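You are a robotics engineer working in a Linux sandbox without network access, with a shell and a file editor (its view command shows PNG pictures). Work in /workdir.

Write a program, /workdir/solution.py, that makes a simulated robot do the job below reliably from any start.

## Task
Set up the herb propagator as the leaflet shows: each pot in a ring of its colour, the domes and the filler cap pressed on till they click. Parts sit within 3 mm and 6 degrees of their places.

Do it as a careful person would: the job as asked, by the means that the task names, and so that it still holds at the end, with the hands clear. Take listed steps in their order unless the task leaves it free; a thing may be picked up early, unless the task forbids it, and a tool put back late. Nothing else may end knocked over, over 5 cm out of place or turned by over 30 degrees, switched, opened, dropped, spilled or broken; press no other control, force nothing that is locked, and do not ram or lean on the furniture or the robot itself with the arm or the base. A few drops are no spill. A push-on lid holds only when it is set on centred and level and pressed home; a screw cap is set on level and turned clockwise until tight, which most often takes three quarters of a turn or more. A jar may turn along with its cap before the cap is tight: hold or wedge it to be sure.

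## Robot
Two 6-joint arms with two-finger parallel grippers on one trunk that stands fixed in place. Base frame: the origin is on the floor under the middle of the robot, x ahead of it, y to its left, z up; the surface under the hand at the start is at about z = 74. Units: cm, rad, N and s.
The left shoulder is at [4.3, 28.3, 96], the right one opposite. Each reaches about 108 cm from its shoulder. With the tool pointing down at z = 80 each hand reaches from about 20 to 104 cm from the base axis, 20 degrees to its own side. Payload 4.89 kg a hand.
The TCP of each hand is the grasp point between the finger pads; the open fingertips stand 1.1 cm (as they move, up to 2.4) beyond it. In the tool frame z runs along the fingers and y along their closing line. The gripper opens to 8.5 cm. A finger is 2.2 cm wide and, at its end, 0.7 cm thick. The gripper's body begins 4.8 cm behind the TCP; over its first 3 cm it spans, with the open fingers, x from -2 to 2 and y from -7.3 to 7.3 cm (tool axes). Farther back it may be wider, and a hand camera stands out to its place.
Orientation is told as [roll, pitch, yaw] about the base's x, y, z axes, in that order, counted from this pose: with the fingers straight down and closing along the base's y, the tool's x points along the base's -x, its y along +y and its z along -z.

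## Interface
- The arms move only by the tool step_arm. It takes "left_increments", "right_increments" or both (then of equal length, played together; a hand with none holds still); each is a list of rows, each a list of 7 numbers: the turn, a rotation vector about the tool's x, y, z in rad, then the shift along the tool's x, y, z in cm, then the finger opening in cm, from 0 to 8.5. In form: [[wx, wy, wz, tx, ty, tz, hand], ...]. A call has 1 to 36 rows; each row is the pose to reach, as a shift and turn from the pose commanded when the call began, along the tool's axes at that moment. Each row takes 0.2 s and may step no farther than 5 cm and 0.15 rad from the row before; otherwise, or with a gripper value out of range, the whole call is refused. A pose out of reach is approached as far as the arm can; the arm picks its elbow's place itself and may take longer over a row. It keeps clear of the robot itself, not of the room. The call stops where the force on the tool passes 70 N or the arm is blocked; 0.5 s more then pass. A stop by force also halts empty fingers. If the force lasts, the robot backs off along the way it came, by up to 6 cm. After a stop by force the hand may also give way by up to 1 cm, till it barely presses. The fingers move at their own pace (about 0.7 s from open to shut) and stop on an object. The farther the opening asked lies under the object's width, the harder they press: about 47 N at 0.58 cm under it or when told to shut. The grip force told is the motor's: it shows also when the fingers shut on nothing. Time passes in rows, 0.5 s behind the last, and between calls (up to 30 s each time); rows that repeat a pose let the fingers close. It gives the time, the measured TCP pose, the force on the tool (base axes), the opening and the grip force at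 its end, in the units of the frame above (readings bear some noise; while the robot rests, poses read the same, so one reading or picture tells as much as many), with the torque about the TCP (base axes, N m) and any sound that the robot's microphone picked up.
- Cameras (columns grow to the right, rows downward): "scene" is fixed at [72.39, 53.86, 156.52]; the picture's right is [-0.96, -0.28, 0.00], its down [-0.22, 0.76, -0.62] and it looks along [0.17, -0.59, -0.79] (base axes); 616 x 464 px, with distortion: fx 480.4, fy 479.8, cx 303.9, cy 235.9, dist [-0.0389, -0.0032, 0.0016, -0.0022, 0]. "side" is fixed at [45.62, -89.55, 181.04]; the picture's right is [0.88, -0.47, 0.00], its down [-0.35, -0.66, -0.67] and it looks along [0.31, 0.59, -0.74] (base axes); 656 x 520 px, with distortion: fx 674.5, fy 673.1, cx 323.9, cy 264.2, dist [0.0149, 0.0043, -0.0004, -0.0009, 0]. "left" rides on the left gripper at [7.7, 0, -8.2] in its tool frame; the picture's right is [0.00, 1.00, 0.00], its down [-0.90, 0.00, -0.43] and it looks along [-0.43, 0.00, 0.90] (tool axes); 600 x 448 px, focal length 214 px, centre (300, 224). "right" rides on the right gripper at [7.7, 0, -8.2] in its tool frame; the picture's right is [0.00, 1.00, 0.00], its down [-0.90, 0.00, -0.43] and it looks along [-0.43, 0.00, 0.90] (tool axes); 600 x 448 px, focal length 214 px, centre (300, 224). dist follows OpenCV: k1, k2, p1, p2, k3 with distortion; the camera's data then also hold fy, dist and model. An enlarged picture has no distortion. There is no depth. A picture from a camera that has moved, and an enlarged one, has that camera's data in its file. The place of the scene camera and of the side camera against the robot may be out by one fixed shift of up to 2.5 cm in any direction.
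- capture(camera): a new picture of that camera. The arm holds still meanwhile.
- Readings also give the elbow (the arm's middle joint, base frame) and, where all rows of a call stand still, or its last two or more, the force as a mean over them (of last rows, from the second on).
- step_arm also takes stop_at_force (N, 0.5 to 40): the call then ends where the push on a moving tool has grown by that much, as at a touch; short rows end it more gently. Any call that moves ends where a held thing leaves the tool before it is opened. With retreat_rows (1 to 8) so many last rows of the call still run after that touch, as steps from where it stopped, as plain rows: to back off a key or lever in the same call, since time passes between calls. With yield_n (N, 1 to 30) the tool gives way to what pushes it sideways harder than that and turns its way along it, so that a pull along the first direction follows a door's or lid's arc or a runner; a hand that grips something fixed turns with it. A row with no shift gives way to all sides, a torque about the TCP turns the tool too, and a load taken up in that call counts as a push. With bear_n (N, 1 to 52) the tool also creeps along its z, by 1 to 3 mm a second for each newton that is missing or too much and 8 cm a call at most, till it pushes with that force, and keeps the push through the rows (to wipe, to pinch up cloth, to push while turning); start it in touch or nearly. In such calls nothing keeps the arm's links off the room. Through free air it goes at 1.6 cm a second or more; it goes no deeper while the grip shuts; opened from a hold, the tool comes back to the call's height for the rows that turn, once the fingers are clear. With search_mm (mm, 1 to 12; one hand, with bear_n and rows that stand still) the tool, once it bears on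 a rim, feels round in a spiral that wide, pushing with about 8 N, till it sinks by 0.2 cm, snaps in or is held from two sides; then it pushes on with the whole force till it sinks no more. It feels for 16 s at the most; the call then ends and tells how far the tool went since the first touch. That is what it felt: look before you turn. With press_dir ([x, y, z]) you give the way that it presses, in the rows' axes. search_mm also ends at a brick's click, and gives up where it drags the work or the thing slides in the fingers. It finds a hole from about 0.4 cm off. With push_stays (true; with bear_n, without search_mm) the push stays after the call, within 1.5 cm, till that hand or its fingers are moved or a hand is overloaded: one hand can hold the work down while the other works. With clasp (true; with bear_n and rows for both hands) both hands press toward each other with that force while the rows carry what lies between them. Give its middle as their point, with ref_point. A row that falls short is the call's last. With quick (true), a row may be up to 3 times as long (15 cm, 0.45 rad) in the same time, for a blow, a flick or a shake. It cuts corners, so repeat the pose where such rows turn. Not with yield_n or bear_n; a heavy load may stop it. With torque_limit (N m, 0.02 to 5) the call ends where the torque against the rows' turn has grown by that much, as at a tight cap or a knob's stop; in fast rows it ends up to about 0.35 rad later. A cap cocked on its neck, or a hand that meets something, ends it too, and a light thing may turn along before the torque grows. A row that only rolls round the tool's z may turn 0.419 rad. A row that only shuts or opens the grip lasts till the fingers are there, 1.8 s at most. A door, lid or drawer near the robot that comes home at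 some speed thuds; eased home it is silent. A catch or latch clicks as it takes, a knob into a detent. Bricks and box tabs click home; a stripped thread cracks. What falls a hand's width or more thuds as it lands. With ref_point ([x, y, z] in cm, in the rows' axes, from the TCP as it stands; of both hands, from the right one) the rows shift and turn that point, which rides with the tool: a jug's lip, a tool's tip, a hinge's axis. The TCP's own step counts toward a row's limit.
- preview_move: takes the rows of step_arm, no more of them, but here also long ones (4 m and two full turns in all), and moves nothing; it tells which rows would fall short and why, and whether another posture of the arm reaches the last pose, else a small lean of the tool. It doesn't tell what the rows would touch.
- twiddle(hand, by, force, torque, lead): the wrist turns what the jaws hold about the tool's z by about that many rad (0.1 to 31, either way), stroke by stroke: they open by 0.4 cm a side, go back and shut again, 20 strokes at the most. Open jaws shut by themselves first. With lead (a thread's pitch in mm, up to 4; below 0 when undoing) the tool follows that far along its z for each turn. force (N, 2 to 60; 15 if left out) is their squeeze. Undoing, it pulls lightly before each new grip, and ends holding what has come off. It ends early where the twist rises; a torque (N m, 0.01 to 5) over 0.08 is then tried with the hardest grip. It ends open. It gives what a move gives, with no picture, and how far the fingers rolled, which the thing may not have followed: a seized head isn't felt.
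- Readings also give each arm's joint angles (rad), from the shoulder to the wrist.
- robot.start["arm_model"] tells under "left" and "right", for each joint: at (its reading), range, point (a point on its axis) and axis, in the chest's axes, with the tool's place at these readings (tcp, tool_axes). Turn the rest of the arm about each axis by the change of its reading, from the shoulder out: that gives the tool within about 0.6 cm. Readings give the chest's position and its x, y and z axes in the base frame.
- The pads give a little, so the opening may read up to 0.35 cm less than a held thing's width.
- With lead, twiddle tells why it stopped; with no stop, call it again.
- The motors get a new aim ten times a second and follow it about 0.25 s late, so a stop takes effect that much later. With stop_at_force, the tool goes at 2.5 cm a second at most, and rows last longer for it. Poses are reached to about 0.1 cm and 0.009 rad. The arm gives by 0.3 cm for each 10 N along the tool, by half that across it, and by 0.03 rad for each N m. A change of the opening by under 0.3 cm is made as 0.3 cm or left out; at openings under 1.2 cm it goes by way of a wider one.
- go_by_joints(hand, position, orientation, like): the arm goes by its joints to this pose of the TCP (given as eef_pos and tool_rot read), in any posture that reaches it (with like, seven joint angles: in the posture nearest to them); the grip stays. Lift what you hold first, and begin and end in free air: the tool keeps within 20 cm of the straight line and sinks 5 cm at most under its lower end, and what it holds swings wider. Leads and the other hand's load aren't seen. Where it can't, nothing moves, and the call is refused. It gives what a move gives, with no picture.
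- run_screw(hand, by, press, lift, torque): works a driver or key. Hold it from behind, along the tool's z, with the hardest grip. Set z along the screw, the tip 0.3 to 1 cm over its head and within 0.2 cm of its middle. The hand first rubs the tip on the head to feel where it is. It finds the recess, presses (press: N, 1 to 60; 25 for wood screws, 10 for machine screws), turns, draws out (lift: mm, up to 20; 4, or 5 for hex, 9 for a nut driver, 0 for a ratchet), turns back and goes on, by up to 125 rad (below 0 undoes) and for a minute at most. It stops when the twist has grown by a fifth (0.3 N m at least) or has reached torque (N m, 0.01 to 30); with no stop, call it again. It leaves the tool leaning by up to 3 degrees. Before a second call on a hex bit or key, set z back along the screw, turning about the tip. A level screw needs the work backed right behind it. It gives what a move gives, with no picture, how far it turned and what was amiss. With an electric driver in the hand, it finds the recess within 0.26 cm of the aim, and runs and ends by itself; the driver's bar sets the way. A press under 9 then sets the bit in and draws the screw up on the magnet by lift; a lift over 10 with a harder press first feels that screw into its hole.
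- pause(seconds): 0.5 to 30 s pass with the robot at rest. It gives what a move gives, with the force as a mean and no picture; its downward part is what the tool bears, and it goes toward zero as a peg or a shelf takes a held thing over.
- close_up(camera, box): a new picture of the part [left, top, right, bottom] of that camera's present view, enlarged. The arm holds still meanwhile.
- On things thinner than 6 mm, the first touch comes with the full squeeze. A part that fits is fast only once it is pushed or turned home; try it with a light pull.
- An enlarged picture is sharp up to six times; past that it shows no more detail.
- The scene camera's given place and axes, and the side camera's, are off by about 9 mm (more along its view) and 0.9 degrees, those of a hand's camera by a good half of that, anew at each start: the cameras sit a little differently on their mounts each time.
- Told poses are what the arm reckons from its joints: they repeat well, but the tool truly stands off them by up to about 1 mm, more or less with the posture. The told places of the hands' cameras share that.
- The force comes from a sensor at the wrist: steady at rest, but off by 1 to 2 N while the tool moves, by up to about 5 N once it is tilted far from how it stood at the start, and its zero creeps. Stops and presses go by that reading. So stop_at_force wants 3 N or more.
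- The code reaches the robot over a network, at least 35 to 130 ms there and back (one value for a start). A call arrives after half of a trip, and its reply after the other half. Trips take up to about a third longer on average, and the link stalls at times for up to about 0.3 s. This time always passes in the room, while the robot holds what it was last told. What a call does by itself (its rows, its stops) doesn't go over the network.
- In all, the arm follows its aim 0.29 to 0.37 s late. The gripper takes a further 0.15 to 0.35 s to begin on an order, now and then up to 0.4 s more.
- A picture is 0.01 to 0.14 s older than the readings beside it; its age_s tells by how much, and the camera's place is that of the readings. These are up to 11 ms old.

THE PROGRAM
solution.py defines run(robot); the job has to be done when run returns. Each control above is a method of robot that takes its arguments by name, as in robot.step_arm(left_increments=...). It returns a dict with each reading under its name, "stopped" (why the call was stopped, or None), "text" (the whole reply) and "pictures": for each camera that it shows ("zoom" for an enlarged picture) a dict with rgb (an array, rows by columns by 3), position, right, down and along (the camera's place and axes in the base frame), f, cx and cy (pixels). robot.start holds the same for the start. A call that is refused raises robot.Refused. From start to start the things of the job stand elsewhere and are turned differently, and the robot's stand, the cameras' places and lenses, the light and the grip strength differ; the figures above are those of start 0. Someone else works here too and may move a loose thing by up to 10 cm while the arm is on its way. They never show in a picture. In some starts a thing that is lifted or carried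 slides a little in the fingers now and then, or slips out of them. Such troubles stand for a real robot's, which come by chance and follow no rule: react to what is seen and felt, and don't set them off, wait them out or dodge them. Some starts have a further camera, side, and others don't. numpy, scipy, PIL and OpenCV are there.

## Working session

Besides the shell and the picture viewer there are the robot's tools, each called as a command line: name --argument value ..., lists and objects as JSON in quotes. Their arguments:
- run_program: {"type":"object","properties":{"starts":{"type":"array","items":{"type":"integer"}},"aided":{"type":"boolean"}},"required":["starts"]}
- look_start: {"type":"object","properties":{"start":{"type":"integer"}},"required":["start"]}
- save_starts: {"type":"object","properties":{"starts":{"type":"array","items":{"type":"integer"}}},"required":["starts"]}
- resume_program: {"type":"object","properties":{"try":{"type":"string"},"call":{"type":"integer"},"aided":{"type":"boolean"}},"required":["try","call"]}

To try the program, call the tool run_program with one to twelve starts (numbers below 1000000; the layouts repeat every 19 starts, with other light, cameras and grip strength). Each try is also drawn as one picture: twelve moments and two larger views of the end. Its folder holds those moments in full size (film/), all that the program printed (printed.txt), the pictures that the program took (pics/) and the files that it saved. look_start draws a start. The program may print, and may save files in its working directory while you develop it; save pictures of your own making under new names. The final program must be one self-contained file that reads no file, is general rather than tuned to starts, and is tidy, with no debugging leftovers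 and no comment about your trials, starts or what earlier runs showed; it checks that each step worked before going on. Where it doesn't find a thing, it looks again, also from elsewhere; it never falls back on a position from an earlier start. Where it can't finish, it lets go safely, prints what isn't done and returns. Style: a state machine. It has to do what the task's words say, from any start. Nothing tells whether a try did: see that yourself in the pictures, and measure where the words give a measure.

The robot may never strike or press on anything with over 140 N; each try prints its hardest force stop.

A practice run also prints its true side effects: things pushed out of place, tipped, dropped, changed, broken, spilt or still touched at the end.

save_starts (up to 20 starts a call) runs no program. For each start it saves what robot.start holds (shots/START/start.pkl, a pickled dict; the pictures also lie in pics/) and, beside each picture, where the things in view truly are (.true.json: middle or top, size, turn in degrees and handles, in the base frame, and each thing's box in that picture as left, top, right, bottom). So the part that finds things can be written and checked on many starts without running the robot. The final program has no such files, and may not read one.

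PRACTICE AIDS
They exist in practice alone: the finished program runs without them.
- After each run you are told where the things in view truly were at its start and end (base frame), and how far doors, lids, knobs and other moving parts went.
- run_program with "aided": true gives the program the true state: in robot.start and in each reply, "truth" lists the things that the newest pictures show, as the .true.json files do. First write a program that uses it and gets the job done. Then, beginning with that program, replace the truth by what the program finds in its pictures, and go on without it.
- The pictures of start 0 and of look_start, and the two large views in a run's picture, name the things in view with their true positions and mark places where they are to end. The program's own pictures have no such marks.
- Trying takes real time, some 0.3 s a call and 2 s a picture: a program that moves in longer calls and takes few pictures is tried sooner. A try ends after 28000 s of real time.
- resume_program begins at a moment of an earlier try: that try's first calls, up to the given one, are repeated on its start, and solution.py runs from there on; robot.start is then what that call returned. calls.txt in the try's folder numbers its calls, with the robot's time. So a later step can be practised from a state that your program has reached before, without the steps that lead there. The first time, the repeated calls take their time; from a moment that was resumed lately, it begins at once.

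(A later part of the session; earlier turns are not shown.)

View /workdir/v/a.png

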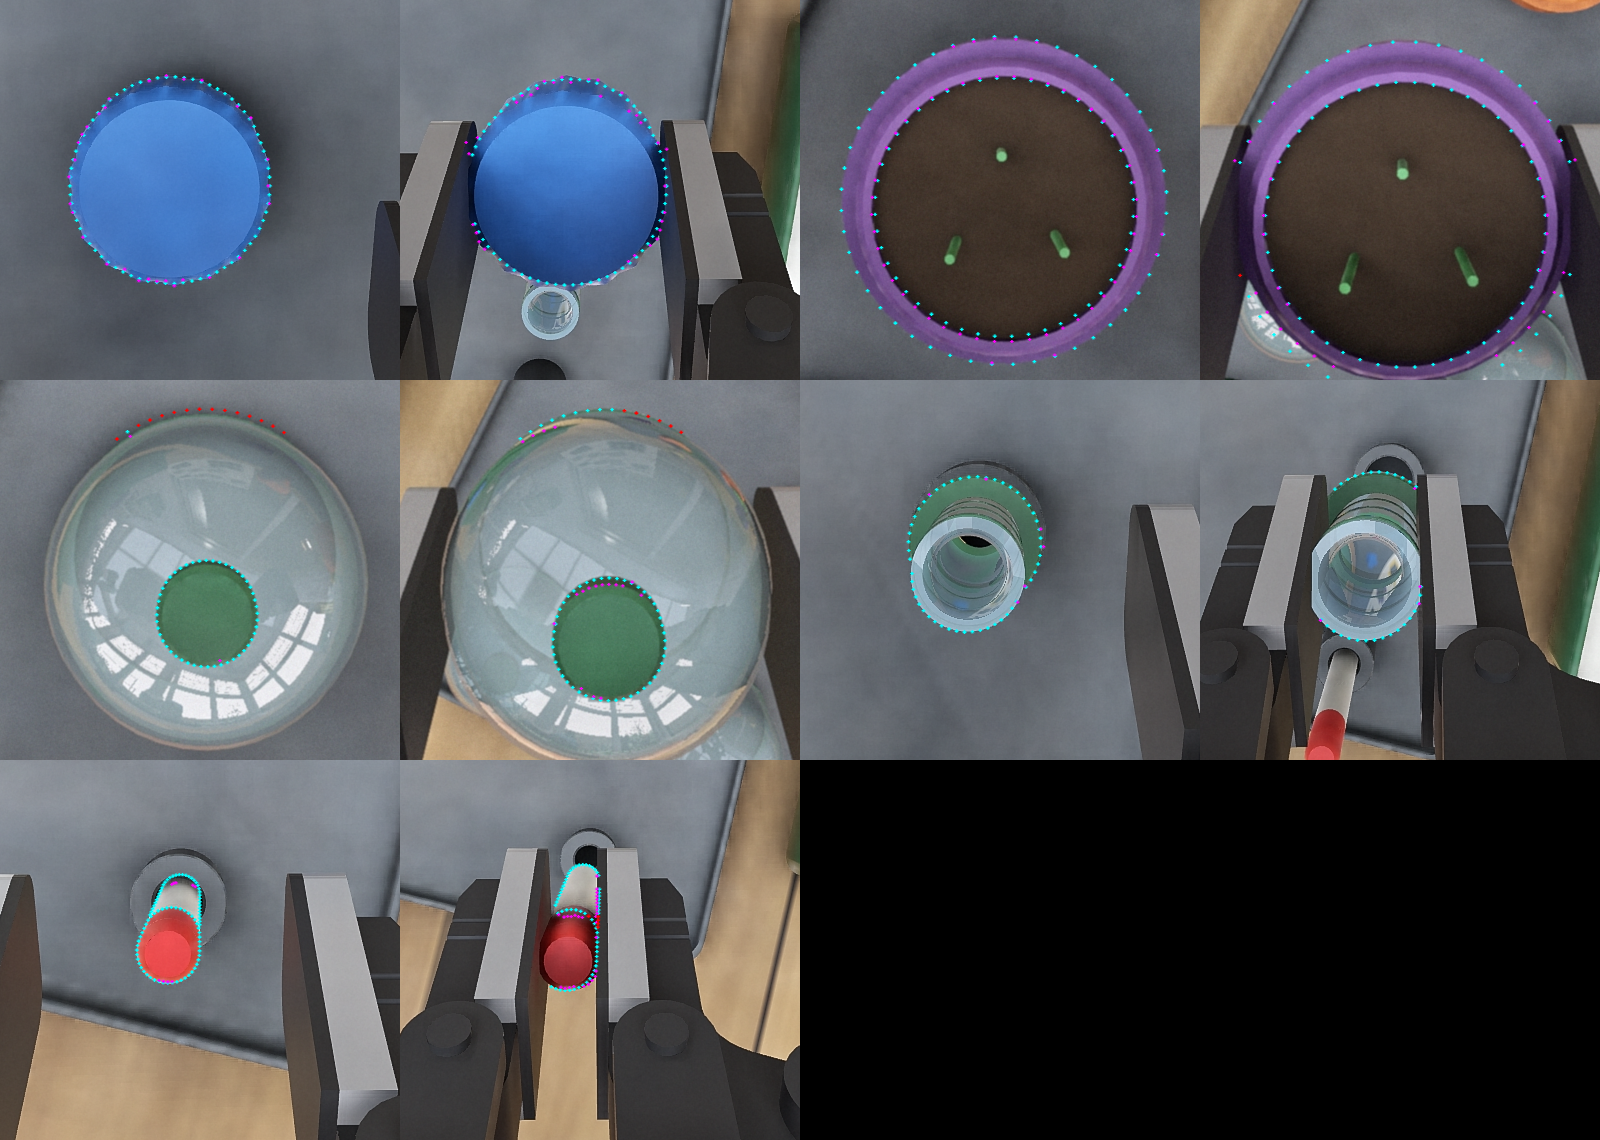

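```bash
cd /workdir; ls
```

```text
cal8.pkl
calL.npy
calR.npy
core.py
eng.py
g1.py
g2.py
g3.py
g4.py
lib0.py
mont.py
off.py
pics
pk.py
runs
shots
solution.py
src
start0
t0.py
t0.txt
v
```

```bash
cd /workdir; cat src/a_vision.py
```

```text
"""Set up the herb propagator in the leaflet's order.

Deck into the trough, filler cap, six pots, six domes, gauge tube, float. The hand cameras
are calibrated on the deck's rings, and every part is found by fitting its outlines to
pictures: where it stands, how it sits in the fingers, and where it has ended up.
Units are cm, rad and N.
"""
from dataclasses import dataclass, field

import cv2
import numpy as np
from scipy import ndimage
from scipy.spatial.transform import Rotation

UP = np.array([0.0, 0.0, 1.0])
TOOL_DOWN = np.diag([-1.0, 1.0, -1.0])
TABLE_ABOUT = 74.0
TRAY_HEIGHT = 0.4


# ---------------------------------------------------------------- geometry

def unit(vector):
    return vector / np.linalg.norm(vector, axis=-1, keepdims=True)


def wrap(angle):
    return (angle + np.pi) % (2 * np.pi) - np.pi


def ramp(value, zero, one):
    return np.clip((value - zero) / (one - zero), 0, 1)


def turn(vector):
    return Rotation.from_rotvec(vector).as_matrix()


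def turn_vector(matrix):
    return Rotation.from_matrix(matrix).as_rotvec()


def tool_axes(roll_pitch_yaw):
    return Rotation.from_euler("xyz", roll_pitch_yaw).as_matrix() @ TOOL_DOWN


def tool_angles(axes):
    return Rotation.from_matrix(axes @ TOOL_DOWN).as_euler("xyz")


def axes_along(axis):
    """Axes with the given z and a level y."""
    level = np.cross(UP, axis)
    level = unit(level) if np.linalg.norm(level) > 1e-6 else np.array([0.0, 1.0, 0.0])
    return np.column_stack([np.cross(level, axis), level, axis])


@dataclass
class Pose:
    at: np.ndarray
    axes: np.ndarray = field(default_factory=lambda: np.eye(3))

    def __matmul__(self, other):
        return Pose(self.point(other.at), self.axes @ other.axes)

    def point(self, local):
        return np.asarray(local, float) @ self.axes.T + self.at

    def local(self, point):
        return (point - self.at) @ self.axes

    def inverse(self):
        return Pose(-self.at @ self.axes, self.axes.T)

    def shifted(self, shift):
        return Pose(self.at + shift, self.axes)

    @property
    def axis(self):
        return self.axes[:, 2]

    @property
    def lean(self):
        return np.arccos(np.clip(self.axes[2, 2], -1, 1))

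    @property
    def yaw(self):
        return np.arctan2(self.axes[1, 0], self.axes[0, 0])


def place(x, y, z, yaw=0.0):
    return Pose(np.array([x, y, z], float), turn(yaw * UP))


@dataclass
class Solid:
    """A box, or a cylinder along its z, about the middle of its pose."""
    pose: Pose
    half: np.ndarray
    is_round: bool = False

    def placed(self, pose):
        return Solid(pose @ self.pose, self.half, self.is_round)

    def distance(self, points):
        p = self.pose.local(points)
        if self.is_round:
            over = np.stack([np.hypot(p[..., 0], p[..., 1]), np.abs(p[..., 2])], -1) - self.half[1:]
        else:
            over = np.abs(p) - self.half
        return np.linalg.norm(np.maximum(over, 0), axis=-1) + np.minimum(over.max(-1), 0)

    def crossed(self, eye, points, margin=0.0, beyond=False):
        """Which sight lines pass through the solid before (or also beyond) their points."""
        start, way, half = self.pose.local(eye), (points - eye) @ self.pose.axes + 1e-9, self.half + margin
        low, high = (-half - start) / way, (half - start) / way
        near, far = np.minimum(low, high).max(1), np.maximum(low, high).min(1)
        if self.is_round:
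            square = (way[:, :2] ** 2).sum(1)
            middle = -(way[:, :2] @ start[:2]) / square
            spread = np.sqrt(np.maximum(middle ** 2 - (start[:2] @ start[:2] - half[0] ** 2) / square, 0))
            near, far = np.maximum(near, middle - spread), np.minimum(far, middle + spread)
        return (near < far) & (far > 0) & (beyond | (near < 1))

    def surface(self, spacing):
        """Points on the edges and faces."""
        counts = np.ceil(2 * self.half / spacing).astype(int) + 1
        if self.is_round:
            heights = np.linspace(-self.half[2], self.half[2], counts[2])
            points = lathe(*[(self.half[0], z) for z in heights], count=max(6, 3 * counts[0]))
        else:
            grid = np.stack(np.meshgrid(*[np.linspace(-1, 1, n) for n in counts]), -1).reshape(-1, 3)
            points = grid[np.abs(grid).max(1) == 1] * self.half
        return self.pose.point(points)


def cylinder(radius, low, high, x=0.0, y=0.0):
    return Solid(place(x, y, (low + high) / 2), np.array([radius, radius, (high - low) / 2]), True)


def block(length, width, low, high, x=0.0, y=0.0):
    return Solid(place(x, y, (low + high) / 2), np.array([length, width, high - low]) / 2)


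def lathe(*profile, x=0.0, y=0.0, count=72):
    angle = np.arange(count) * 2 * np.pi / count
    return np.vstack([np.column_stack([x + r * np.cos(angle), y + r * np.sin(angle), np.full(count, z)])
                      for r, z in profile])


def rounded_plate(length, width, radius, *heights):
    corner = lathe(*[(radius, z) for z in heights], count=26)
    return corner + np.sign(corner) * [length / 2 - radius, width / 2 - radius, 0]


# ---------------------------------------------------------------- the hand

CAMERA_SLANT = np.arcsin(0.43)
CAMERA_MOUNT = Pose(np.array([7.683, 0.0, -8.155]),
                    turn([0, -CAMERA_SLANT, 0]) @ np.array([[0.0, -1, 0], [1, 0, 0], [0, 0, 1]]))
PAD_HALF_WIDTH = 1.1


def fingertip(gap):
    """How far the fingertips stand beyond the TCP; they swing on a four-bar link."""
    return np.sqrt(5.75 ** 2 - (gap / 2 - 0.57) ** 2) - 3.3


def finger_solids(gap):
    """The fingers, their links and the palm in the tool frame."""
    half, tip = gap / 2, fingertip(gap)
    elbow = (5.9 + 0.15 * half, -6.5 - 0.6 * half)
    links = [((half + 0.38, tip), (half + 0.38, tip - 3.8), 0.36, PAD_HALF_WIDTH),
             ((half + 0.7, tip - 0.9), (half + 0.95, tip - 3.8), 0.4, 0.8),
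             ((half + 0.1, tip - 4.45), (half + 3.1, tip - 5.15), 0.65, 1.35),
             ((1.2, -8.2), (half + 0.8, tip - 3.95), 0.65, 1.95),
             ((half + 2.3, tip - 4.9), elbow, 0.6, 1.3),
             ((3.0, -8.35), elbow, 0.7, 1.3)]
    solids = [block(3.2, 4.8, -8.0, -4.8), block(6.6, 7.6, -14.0, -6.8)]
    for start, end, thick, wide in links:
        for side in (1, -1):
            a, b = np.array([0, side * start[0], start[1]]), np.array([0, side * end[0], end[1]])
            along = unit(b - a)
            axes = np.column_stack([[1, 0, 0], along, np.cross([1, 0, 0], along)])
            solids.append(Solid(Pose((a + b) / 2, axes), np.array([wide, np.linalg.norm(b - a) / 2, thick])))
    return solids


# ---------------------------------------------------------------- the parts

NEAR, FAR = -1, 1


@dataclass
class Outline:
    """The convex outline of some points, with the colours on its two sides.

    It counts only where it lies clear of the solids in apart; a flat one shows from above
    only, and with side set, only on its half near to or far from the camera.
    """
    points: np.ndarray
    inside: str
    outside: str = None
    apart: tuple = ()
    flat: bool = False
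    side: int = 0
    count: int = 48


@dataclass
class Model:
    """A kind of part, with its z along its axis.

    spot is the colour, height and radius of what gives it away from afar; band is the
    stretch of the axis that the pads may hold, width the part's width there and squeeze
    how much narrower the fingers are told to go.
    """
    name: str
    outlines: list
    solids: list
    spot: tuple = None
    band: tuple = None
    width: float = 0.0
    squeeze: float = 1.0
    grip_x: float = 0.0
    clicks: bool = False


RINGS = [(colour, x, y) for colour, x in (("orange", -10.4), ("yellow", -2.8), ("purple", 4.8)) for y in (3.6, -3.6)]
FILL, LEVEL = (11.8, -3.6), (11.8, 3.6)
DECK_THICKNESS = 0.4
DECK_IN_TROUGH = place(0, 0, 3.8)


def trough_model():
    outline = Outline(rounded_plate(29.2, 15.2, 0.8, 0.0, 4.1), "green", count=200)
    walls = [block(29.2, 0.7, 0, 4.2, y=y) for y in (7.25, -7.25)] + [block(0.3, 15.2, 0, 4.2, x=x) for x in (14.45, -14.45)]
    return Model("trough", [outline], walls + [block(29.2, 15.2, 0, 0.4)])


def deck_model():
    knob = cylinder(1.0, 0, 2.5, x=1.0)
    outlines = [Outline(lathe((2.9, 0), x=x, y=y), colour, "pale", (knob,), True) for colour, x, y in RINGS]
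    outlines += [Outline(lathe((radius, 0), x=x, y=y), "darker", "pale", (), True, NEAR, 24)
                 for radius, (x, y) in ((1.3, FILL), (0.9, LEVEL))]
    outlines.append(Outline(rounded_plate(28.4, 14.4, 0.5, 0.0), "lighter", None, (), True, FAR, 120))
    return Model("deck", outlines, [block(28.4, 14.4, -DECK_THICKNESS, 0), knob], band=(0.45, 2.4), width=2.0, grip_x=1.0)


def pot_model(colour):
    body, collar, neck = cylinder(1.9, 0, 3.0), cylinder(2.4, 3.0, 4.8), cylinder(2.1, 4.8, 5.4)
    outlines = [Outline(lathe((1.55, 0.0), (1.95, 3.0)), colour, apart=(collar,)),
                Outline(lathe((2.4, 3.0), (2.4, 4.8)), colour, apart=(body, neck)),
                Outline(lathe((2.15, 5.0), (2.0, 5.4)), colour, apart=(collar,)),
                Outline(lathe((1.85, 5.4)), "soil", colour, (), True, NEAR),
                Outline(lathe((1.85, 5.25)), "soil", colour, (), True, FAR)]
    return Model(colour + " pot", outlines, [body, collar, neck, cylinder(1.5, 5.4, 6.6)],
                 (colour, 4.0, 2.2), (3.25, 4.8), 4.8, 0.3)


def dome_model():
    wall, top, knob = cylinder(2.4, 0.3, 3.0), cylinder(1.8, 3.0, 4.2), cylinder(0.62, 4.2, 4.8)
    outlines = [Outline(lathe((0.62, 4.35), (0.62, 4.75), (0.57, 4.8)), "green"),
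                Outline(lathe((2.45, 0.0), (2.45, 0.25)), "green", apart=(wall, top), count=72)]
    return Model("dome", outlines, [cylinder(2.45, 0, 3.0), top, knob], ("green", 4.6, 0.62), (0.45, 2.6), 4.85, 0.4, clicks=True)


def cap_model():
    plug, head = cylinder(1.17, 0, 0.8), cylinder(1.6, 0.8, 2.4)
    outlines = [Outline(lathe((1.55, 0.8), (1.55, 2.1), (1.35, 2.4)), "blue", apart=(plug,), count=72),
                Outline(lathe((1.17, 0.0), (1.17, 0.8)), "blue", apart=(head,))]
    return Model("filler cap", outlines, [plug, head], ("blue", 1.7, 1.5), (1.05, 2.35), 3.2, clicks=True)


def tube_model():
    lower, flange, upper = cylinder(0.83, 0, 3.2), cylinder(1.25, 3.2, 3.65), cylinder(0.83, 3.65, 7.6)
    outlines = [Outline(lathe((1.25, 3.2), (1.25, 3.65)), "green", apart=(upper,)),
                Outline(lathe((0.825, 3.65), (0.825, 7.6)), "glass", apart=(flange,)),
                Outline(lathe((0.825, 0.0), (0.825, 3.2)), "glass", apart=(flange, upper))]
    return Model("gauge tube", outlines, [lower, flange, upper], ("green", 3.45, 1.1), (5.2, 7.5), 1.65)


def float_model():
    shaft, tip = cylinder(0.5, 0, 7.9), cylinder(0.5, 7.9, 9.9)
    outlines = [Outline(lathe((0.5, 7.9), (0.5, 9.75), (0.4, 9.9)), "red"),
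                Outline(lathe((0.5, 0.0), (0.5, 7.9)), "grey", apart=(tip,), count=72)]
    return Model("float", outlines, [shaft, tip], ("red", 9.0, 0.5), (8.1, 9.75), 1.0)


TROUGH, DECK, DOME, CAP, TUBE, FLOAT = trough_model(), deck_model(), dome_model(), cap_model(), tube_model(), float_model()
POTS = {colour: pot_model(colour) for colour in ("orange", "yellow", "purple")}


# ---------------------------------------------------------------- pictures

HUES = {"orange": (21, 14, 0.42), "yellow": (53, 11, 0.42), "purple": (272, 28, 0.25), "blue": (214, 16, 0.5),
        "green": (145, 27, 0.24), "red": (357, 13, 0.48), "glass": (205, 28, 0.12)}


def to_hsv(rgb):
    return cv2.cvtColor(np.ascontiguousarray(rgb, np.float32), cv2.COLOR_RGB2HSV)


def likeness(hsv, colour):
    """How well white-balanced pixels match a named colour, from 0 to 1."""
    hue, saturation, value = np.moveaxis(hsv, -1, 0)
    if colour == "pale":
        return ramp(saturation, 0.3, 0.15) * ramp(value, 0.35, 0.5)
    if colour == "grey":
        return ramp(saturation, 0.3, 0.15) * ramp(value, 0.25, 0.4)
    if colour == "soil":
        return ramp(value, 0.5, 0.38) * ramp(saturation, 0.68, 0.55)
    middle, spread, least = HUES[colour]
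    off = np.abs((hue - middle + 180) % 360 - 180)
    return ramp(off, spread + 4, spread - 3) * ramp(saturation, least - 0.07, least + 0.07) * ramp(value, 0.07, 0.14)


def edge_likeness(inner, outer, outline):
    """How well pairs of pixels match the two sides of an outline."""
    a, b = to_hsv(inner), to_hsv(outer)
    if outline.inside == "darker":
        return ramp(a[..., 2] / (b[..., 2] + 1e-3), 0.9, 0.75) * likeness(b, outline.outside)
    if outline.inside == "lighter":
        return ramp(b[..., 2] / (a[..., 2] + 1e-3), 0.9, 0.75) * likeness(a, "pale")
    if outline.inside in ("grey", "glass"):
        return likeness(a, outline.inside)
    beside = likeness(b, outline.outside) if outline.outside else 1 - likeness(b, outline.inside)
    return likeness(a, outline.inside) * beside


@dataclass
class Camera:
    """What has been learnt about a hand camera."""
    mount: Pose = field(default_factory=lambda: CAMERA_MOUNT)
    gain: np.ndarray = field(default_factory=lambda: np.ones(3, np.float32))
    calibrated: bool = False


class Picture:
    def __init__(self, shot, camera, gap):
        self.camera = camera
        self.pixels = shot["rgb"].astype(np.float32) / 255
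        self.focal = shot["f"]
        self.centre = np.array([shot["cx"], shot["cy"]]) - 0.5
        self.size = np.array(self.pixels.shape[1::-1])
        told = Rotation.from_matrix(np.column_stack([shot["right"], shot["down"], shot["along"]])).as_matrix()
        self.tool = Pose(np.array(shot["position"], float), told) @ CAMERA_MOUNT.inverse()
        self.fingers = [solid.placed(self.tool) for solid in finger_solids(gap)]

    @property
    def eye(self):
        return self.tool @ self.camera.mount

    def project(self, points):
        p = self.eye.local(points)
        depth = np.maximum(p[:, 2], 0.1)
        return self.centre + self.focal * p[:, :2] / depth[:, None], depth

    def sample(self, uv):
        uv = uv.astype(np.float32)
        return cv2.remap(self.pixels, uv[..., 0], uv[..., 1], cv2.INTER_LINEAR, borderMode=cv2.BORDER_REPLICATE) * self.camera.gain

    def shows(self, points, screens=()):
        uv, depth = self.project(points)
        seen = (depth > 1) & (uv > 3).all(1) & (uv < self.size - 4).all(1)
        eye = self.eye.at
        for solid in [*self.fingers, *screens]:
            seen[seen] = ~solid.crossed(eye, points[seen], 0.08)
        return seen


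# ---------------------------------------------------------------- fitting outlines

@dataclass
class Edges:
    """Outline points (in the part's frame) with the edges that a picture shows for them."""
    picture: Picture
    points: np.ndarray
    normals: np.ndarray
    found: np.ndarray
    weights: np.ndarray
    outline: np.ndarray


def trace(picture, outline, pose):
    """Evenly spaced points of an outline as the picture sees it, with their outward normals."""
    uv, depth = picture.project(pose.point(outline.points))
    hull = cv2.convexHull(uv.astype(np.float32), returnPoints=False)[:, 0]
    first, second = hull, np.roll(hull, -1)
    sides = uv[second] - uv[first]
    lengths = np.linalg.norm(sides, axis=1) + 1e-9
    ends = np.cumsum(lengths)
    along = (np.arange(outline.count) + 0.5) * ends[-1] / outline.count
    k = np.searchsorted(ends, along)
    share = 1 - (ends[k] - along) / lengths[k]
    share = share * depth[first[k]] / (share * depth[first[k]] + (1 - share) * depth[second[k]])
    points = outline.points[first[k]] * (1 - share[:, None]) + outline.points[second[k]] * share[:, None]
    normals = sides[k, ::-1] * [1, -1] / lengths[k, None]
    world, eye = pose.point(points), picture.eye.at
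    keep = np.full(len(points), not outline.flat or (eye - world[0]) @ pose.axis > 0)
    for solid in outline.apart:
        keep &= ~solid.crossed(pose.local(eye), points, 0.03, beyond=True)
    if outline.side:
        rise = picture.project(world + 0.1 * pose.axis)[0] - picture.project(world)[0]
        keep &= outline.side * (rise * normals).sum(1) > 0
    return points[keep], normals[keep]


def find_edges(picture, uv, normals, outline, reach):
    """The best matching edge within reach (pixels) along each normal, and how well it matches."""
    step = max(0.5, reach / 20)
    side = max(2, int(round(2.0 / step)))
    span = int(np.ceil(reach / step)) + side
    offsets = np.arange(-span, span + 1) * step
    line = uv[:, None] + offsets[None, :, None] * normals[:, None]
    across = (normals[:, ::-1] * [1, -1])[:, None]
    profile = sum(picture.sample(line + shift * across) for shift in (-1.2, 0, 1.2)) / 3
    inner, outer, middle = profile[:, :-2 * side], profile[:, 2 * side:], offsets[side:-side]
    contrast = np.linalg.norm(inner - outer, axis=2)
    match = edge_likeness(inner, outer, outline) * ramp(contrast, 0.03, 0.1)
    best = (match * np.sqrt(contrast) * np.exp(-0.5 * (middle / reach) ** 2)).argmax(1)
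    rows = np.arange(len(uv))
    window = profile[rows[:, None], best[:, None] + np.arange(2 * side + 1)]
    fall = np.maximum(-np.diff(np.einsum("nkc,nc->nk", window, (inner - outer)[rows, best])), 0) ** 2 + 1e-12
    offset = middle[best] + fall @ ((np.arange(2 * side) - side + 0.5) * step) / fall.sum(1)
    return uv + offset[:, None] * normals, match[rows, best]


def observe(picture, model, pose, reach, screens):
    traced = [trace(picture, outline, pose) for outline in model.outlines]
    points, normals = np.vstack([t[0] for t in traced]), np.vstack([t[1] for t in traced])
    index = np.repeat(np.arange(len(traced)), [len(t[0]) for t in traced])
    seen = picture.shows(pose.point(points), screens)
    points, normals, index = points[seen], normals[seen], index[seen]
    uv, depth = picture.project(pose.point(points))
    weights = np.zeros(len(points))
    for k in np.unique(index):
        own = index == k
        pixels = np.clip(reach * picture.focal / depth[own].mean(), 2, 90)
        uv[own], weights[own] = find_edges(picture, uv[own], normals[own], model.outlines[k], pixels)
    return Edges(picture, points, normals, uv, weights, index)


def misfit(edges, pose):
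    """Edge errors in pixels, their gradients by the points' places, and the points."""
    picture, world = edges.picture, pose.point(edges.points)
    uv, depth = picture.project(world)
    gradient = np.column_stack([picture.focal * edges.normals, -(edges.normals * (uv - picture.centre)).sum(1)])
    return ((uv - edges.found) * edges.normals).sum(1), gradient / depth[:, None] @ picture.eye.axes.T, world


@dataclass
class Fit:
    pose: Pose
    matched: np.ndarray
    seen: np.ndarray

    @property
    def score(self):
        return self.matched.sum() / (self.seen.sum() + 6)


def fit(model, guess, pictures, slack, reach=0.6, screens=(), frame=None, camera=None):
    """Move a part from its guessed pose till its outlines lie on the pictures' edges.

    slack is the guess's uncertainty along and about the axes of frame. With a camera given,
    its place on the hand is fitted too.
    """
    frame = np.eye(3) if frame is None else frame
    pivot = np.array([0, 0, sum(model.band) / 2 if model.band else 0])
    sigma = np.r_[slack, [1.0, 1.0, 1.0, 0.02, 0.02, 0.02] if camera else []]
    change, pose, mount = np.zeros(len(sigma)), guess, camera.mount if camera else None
    reaches = [reach] + [r for r in (1.0, 0.6, 0.35, 0.2, 0.12) if r < reach]
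    for reach in reaches:
        views = [observe(picture, model, pose, reach, screens) for picture in pictures]
        for _ in range(4):
            normal, pull = np.diag(sigma ** -2.0), change / sigma ** 2
            for edges in views:
                error, gradient, world = misfit(edges, pose)
                columns = [gradient @ frame, np.cross(world - pose.point(pivot), gradient) @ frame]
                if camera:
                    tool, eye = edges.picture.tool, edges.picture.eye
                    columns += [-gradient @ tool.axes, -np.cross(world - eye.at, gradient) @ tool.axes]
                jacobian = np.hstack(columns)
                scale = np.maximum(0.6, 0.25 * reach * np.linalg.norm(gradient, axis=1))
                weight = edges.weights / (1 + (error / scale) ** 2) / (3 * scale ** 2)
                normal += jacobian.T @ (jacobian * weight[:, None])
                pull += jacobian.T @ (error * weight)
            change -= np.linalg.solve(normal, pull)
            axes = turn(frame @ change[3:6]) @ guess.axes
            pose = Pose(guess.point(pivot) + frame @ change[:3] - axes @ pivot, axes)
            if camera:
                camera.mount = Pose(mount.at + change[6:9], turn(change[9:]) @ mount.axes)
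    matched, seen = np.zeros((2, len(model.outlines)))
    for picture in pictures:
        edges = observe(picture, model, pose, 0.15, screens)
        error, gradient, _ = misfit(edges, pose)
        close = np.abs(error) < np.maximum(1.2, 0.07 * np.linalg.norm(gradient, axis=1))
        np.add.at(matched, edges.outline, close & (edges.weights > 0.3))
        np.add.at(seen, edges.outline, 1)
    return Fit(pose, matched, seen)
```

```bash
cd /workdir; cat core.py; cat off.py; cat g4.py
```

```text
import numpy as np, cv2, pickle, time
from scipy.spatial.transform import Rotation as Rot
R0=np.diag([-1.,1,-1])
def rot(rpy): return Rot.from_euler('xyz',rpy).as_matrix()@R0
def wrap(a): return (a+np.pi)%(2*np.pi)-np.pi
def ik(side,P,R):
    s=1 if side=='left' else -1
    B=np.array([6,42*s,96.]); a=R[:,2]; W=P-24.2*a-B
    phi=np.arctan2(W[1],W[0])+s*np.arcsin(13.4/np.hypot(W[0],W[1]))
    u=np.array([np.cos(phi),np.sin(phi),0]); n=np.array([-u[1],u[0],0])
    d=np.cross(a,n); d/=np.linalg.norm(d); W1=W-10*d
    reach=np.hypot(W1@u,W1[2])
    q7=np.arctan2(d@R[:,1],-d@R[:,0])
    return reach,q7,phi,W1+B
class A:
    def __init__(s,robot):
        s.r=robot; s.o=robot.start; s.g={'left':8.5,'right':8.5}; s.cmd={h:s.pose(h) for h in s.g}
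    def pose(s,h):
        p=np.array(s.o[h+'_eef_pos'],float); e=np.array(s.o[h+'_tool_rot'],float)
        phi=ik(h,p,rot(e))[2]; e[2]=phi+wrap(e[2]-phi); return p,e
    def go(s,h,p=None,e=None,g=None,step=4,rep=0,say=True,d=None,**kw):
        p0,e0=s.cmd[h]; p=p0 if p is None else np.array(p,float); e=e0 if e is None else np.array(e,float)
        if d is not None: p=p+d
        g=s.g[h] if g is None else g
        n=int(max(1,np.ceil(np.linalg.norm(p-p0)/step),np.ceil(np.linalg.norm(e-e0)/.13)))
        Ra=rot(e0); rows=[]; m=0
        if n+rep>36:
            s.go(h,(p+p0)/2,(e+e0)/2,g,step,0,say,**kw); return s.go(h,p,e,g,step,rep,say,**kw)
        for i in list(range(1,n+1))+[n]*rep:
            q=p0+(p-p0)*i/n; R=rot(e0+(e-e0)*i/n); m=max(m,ik(h,q,R)[0])
            rows.append([*Rot.from_matrix(Ra.T@R).as_rotvec(),*(Ra.T@(q-p0)),g])
        o=s.r.step_arm(**{h+'_increments':np.array(rows).tolist()},**kw); s.g[h]=g; s.o=o
        p1,e1=s.pose(h); s.cmd[h]=(p1,e1) if (o['stopped'] or 'out of reach' in o['text'] or 'bear_n' in kw) else (p,e)
        extra=[l for l in o['text'].split('\n') if not l.startswith(('left_','right_','chest','time','left joints','right joints'))]
        if say: print(h[0],p1.round(2),e1.round(3),'err',(p1-p).round(2),(e1-e).round(3),'reach %.1f'%m,'F',o[h+'_ft_force'],'gap',o[h+'_finger_gap'],o[h+'_grip_force'],extra or '')
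        return o
    def keep(s,name,pic,o):
        d=dict(pic); d['read']={k:v for k,v in o.items() if k not in('pictures','text')}
        pickle.dump(d,open(name+'.pkl','wb'))
    def shot(s,h,name):
        o=s.r.capture(camera=h); s.keep(name,o['pictures'][h],{**s.o,**o}); s.pic=o['pictures'][h]
    def zoom(s,h,name,P,r):
        p,e=s.pose(h); R=rot(e); c=p+R@[7.7,0,-8.2]; d=R.T@(np.array(P)-c)
        z=d@[-.4287,0,.9034]; uv=np.array([300+214.4*d[1]/z,224+214.4*(d@[-.9034,0,-.4287])/z])
        w=min(300,max(50,r*214.4/z)); hh=w*448/600
        u=np.clip(uv[0],w,600-w); v=np.clip(uv[1],hh,448-hh)
        o=s.r.close_up(camera=h,box=[int(round(x)) for x in(u-w,v-hh,u+w,v+hh)]); s.keep(name,o['pictures']['zoom'],{**s.o,**o})
exec(open('/workdir/src/a_vision.py').read())
import pickle,glob,time,json
np.set_printoptions(precision=3,suppress=True,linewidth=190)
def lp(f,cam,h):
    d=pickle.load(open(f,'rb')); return Picture(d,cam,d['read'][h+'_finger_gap'])
def draw(pic,items,screens=(),reach=.15,crop=None):
    im=np.clip(pic.pixels*pic.camera.gain*255,0,255).astype(np.uint8).copy()
    for m,pose in items:
        e=observe(pic,m,pose,reach,screens); uv=pic.project(pose.point(e.points))[0]
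        for p,q,w in zip(uv,e.found,e.weights):
            cv2.circle(im,tuple(np.round(p*8).astype(int).tolist()),9,(0,255,255) if w>.3 else (255,0,0),-1,cv2.LINE_AA,3)
            if w>.3 and np.linalg.norm(p-q)>1.2: cv2.circle(im,tuple(np.round(q*8).astype(int).tolist()),8,(255,0,255),-1,cv2.LINE_AA,3)
    return im
def mont(ims,cols,out='/workdir/v/a.png'):
    ims=list(ims)+[np.zeros_like(ims[0])]*(-len(ims)%cols)
    cv2.imwrite(out,np.vstack([np.hstack(ims[i:i+cols]) for i in range(0,len(ims),cols)])[...,::-1])
exec(open('off.py').read())
A,B='runs/004_start8/','runs/005_start8/'
L,R=Camera(),Camera()
t=time.time(); f=fit(DECK,place(88.5,32.5,74.8),[lp(A+f'c{i}z0.pkl',L,'left') for i in (0,4,5)],[2,2,2,.002,.002,.1],1.5,camera=L); print(time.time()-t,f.score,f.pose.at,f.pose.yaw,L.mount.at-CAMERA_MOUNT.at)
f=fit(DECK,place(88.5,32.5,74.8),[lp(A+f'c{i}z0.pkl',L,'left') for i in range(6)],[2,2,2,.002,.002,.1],.5,camera=L); print(f.score,f.pose.at,f.pose.yaw,L.mount.at-CAMERA_MOUNT.at,f.matched/f.seen)
pr=[lp(A+f'r{i}z0.pkl',R,'right') for i in range(6)]+[lp(A+f's{i}.pkl',R,'right') for i in range(5)]
f=fit(DECK,place(85.1,-2,78.2,-np.pi/2),pr,[2,2,2,.05,.05,.1],1.5,camera=R); print(f.score,f.pose.at,f.pose.yaw,R.mount.at-CAMERA_MOUNT.at,f.matched/f.seen)
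for p in pr: e=observe(p,DECK,f.pose,.15,()); er=misfit(e,f.pose)[0]; print([round(float(np.median(er[(e.outline==k)&(e.weights>.3)])),2) if ((e.outline==k)&(e.weights>.3)).any() else None for k in range(9)],end=' ')
pickle.dump((L.mount.at,L.mount.axes,R.mount.at,R.mount.axes),open('cal8.pkl','wb'))
ims=[]; print()
for n,h,m,foot in (('cap','left',CAP,(90,19.3,74.4)),('pot','right',POTS['purple'],(90.4,-26.9,74.4)),('dome','right',DOME,(82.8,-26.7,74.4)),('tube','left',TUBE,(83,19.3,74.4)),('float','left',FLOAT,(76,19.3,74.4))):
    c=L if h=='left' else R; p=lp(B+n+'_prez.pkl',c,h)
    f=fit(m,place(*foot),[p],[1,1,1,.003,.003,.001]); print(n,'pre',f.score.round(2),f.pose.at-foot,f.matched,f.seen); ims.append(draw(p,[(m,f.pose)]))
    p2=lp(B+n+'_heldz.pkl',c,h); g=f.pose.shifted((93-p.tool.at[2]+5)*UP)
    f2=fit(m,g,[p2],[.4,.2,.4,.01,.15,.01],frame=p2.tool.axes); loc=p2.tool.inverse()@f2.pose; print('   held',f2.score.round(2),f2.pose.at-g.at,f2.pose.axis,loc.at,f2.matched,f2.seen); ims.append(draw(p2,[(m,f2.pose)]))
    p3=lp(B+n+'_hovz.pkl',c,h); f3=fit(m,p3.tool@loc,[p3],[.4,.2,.4,.01,.15,.01],frame=p3.tool.axes); print('   hov ',f3.score.round(2),f3.pose.at,f3.pose.axis,(p3.tool.inverse()@f3.pose).at,f3.matched,f3.seen)
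mont([i[40:420,100:500] for i in ims],4)
```

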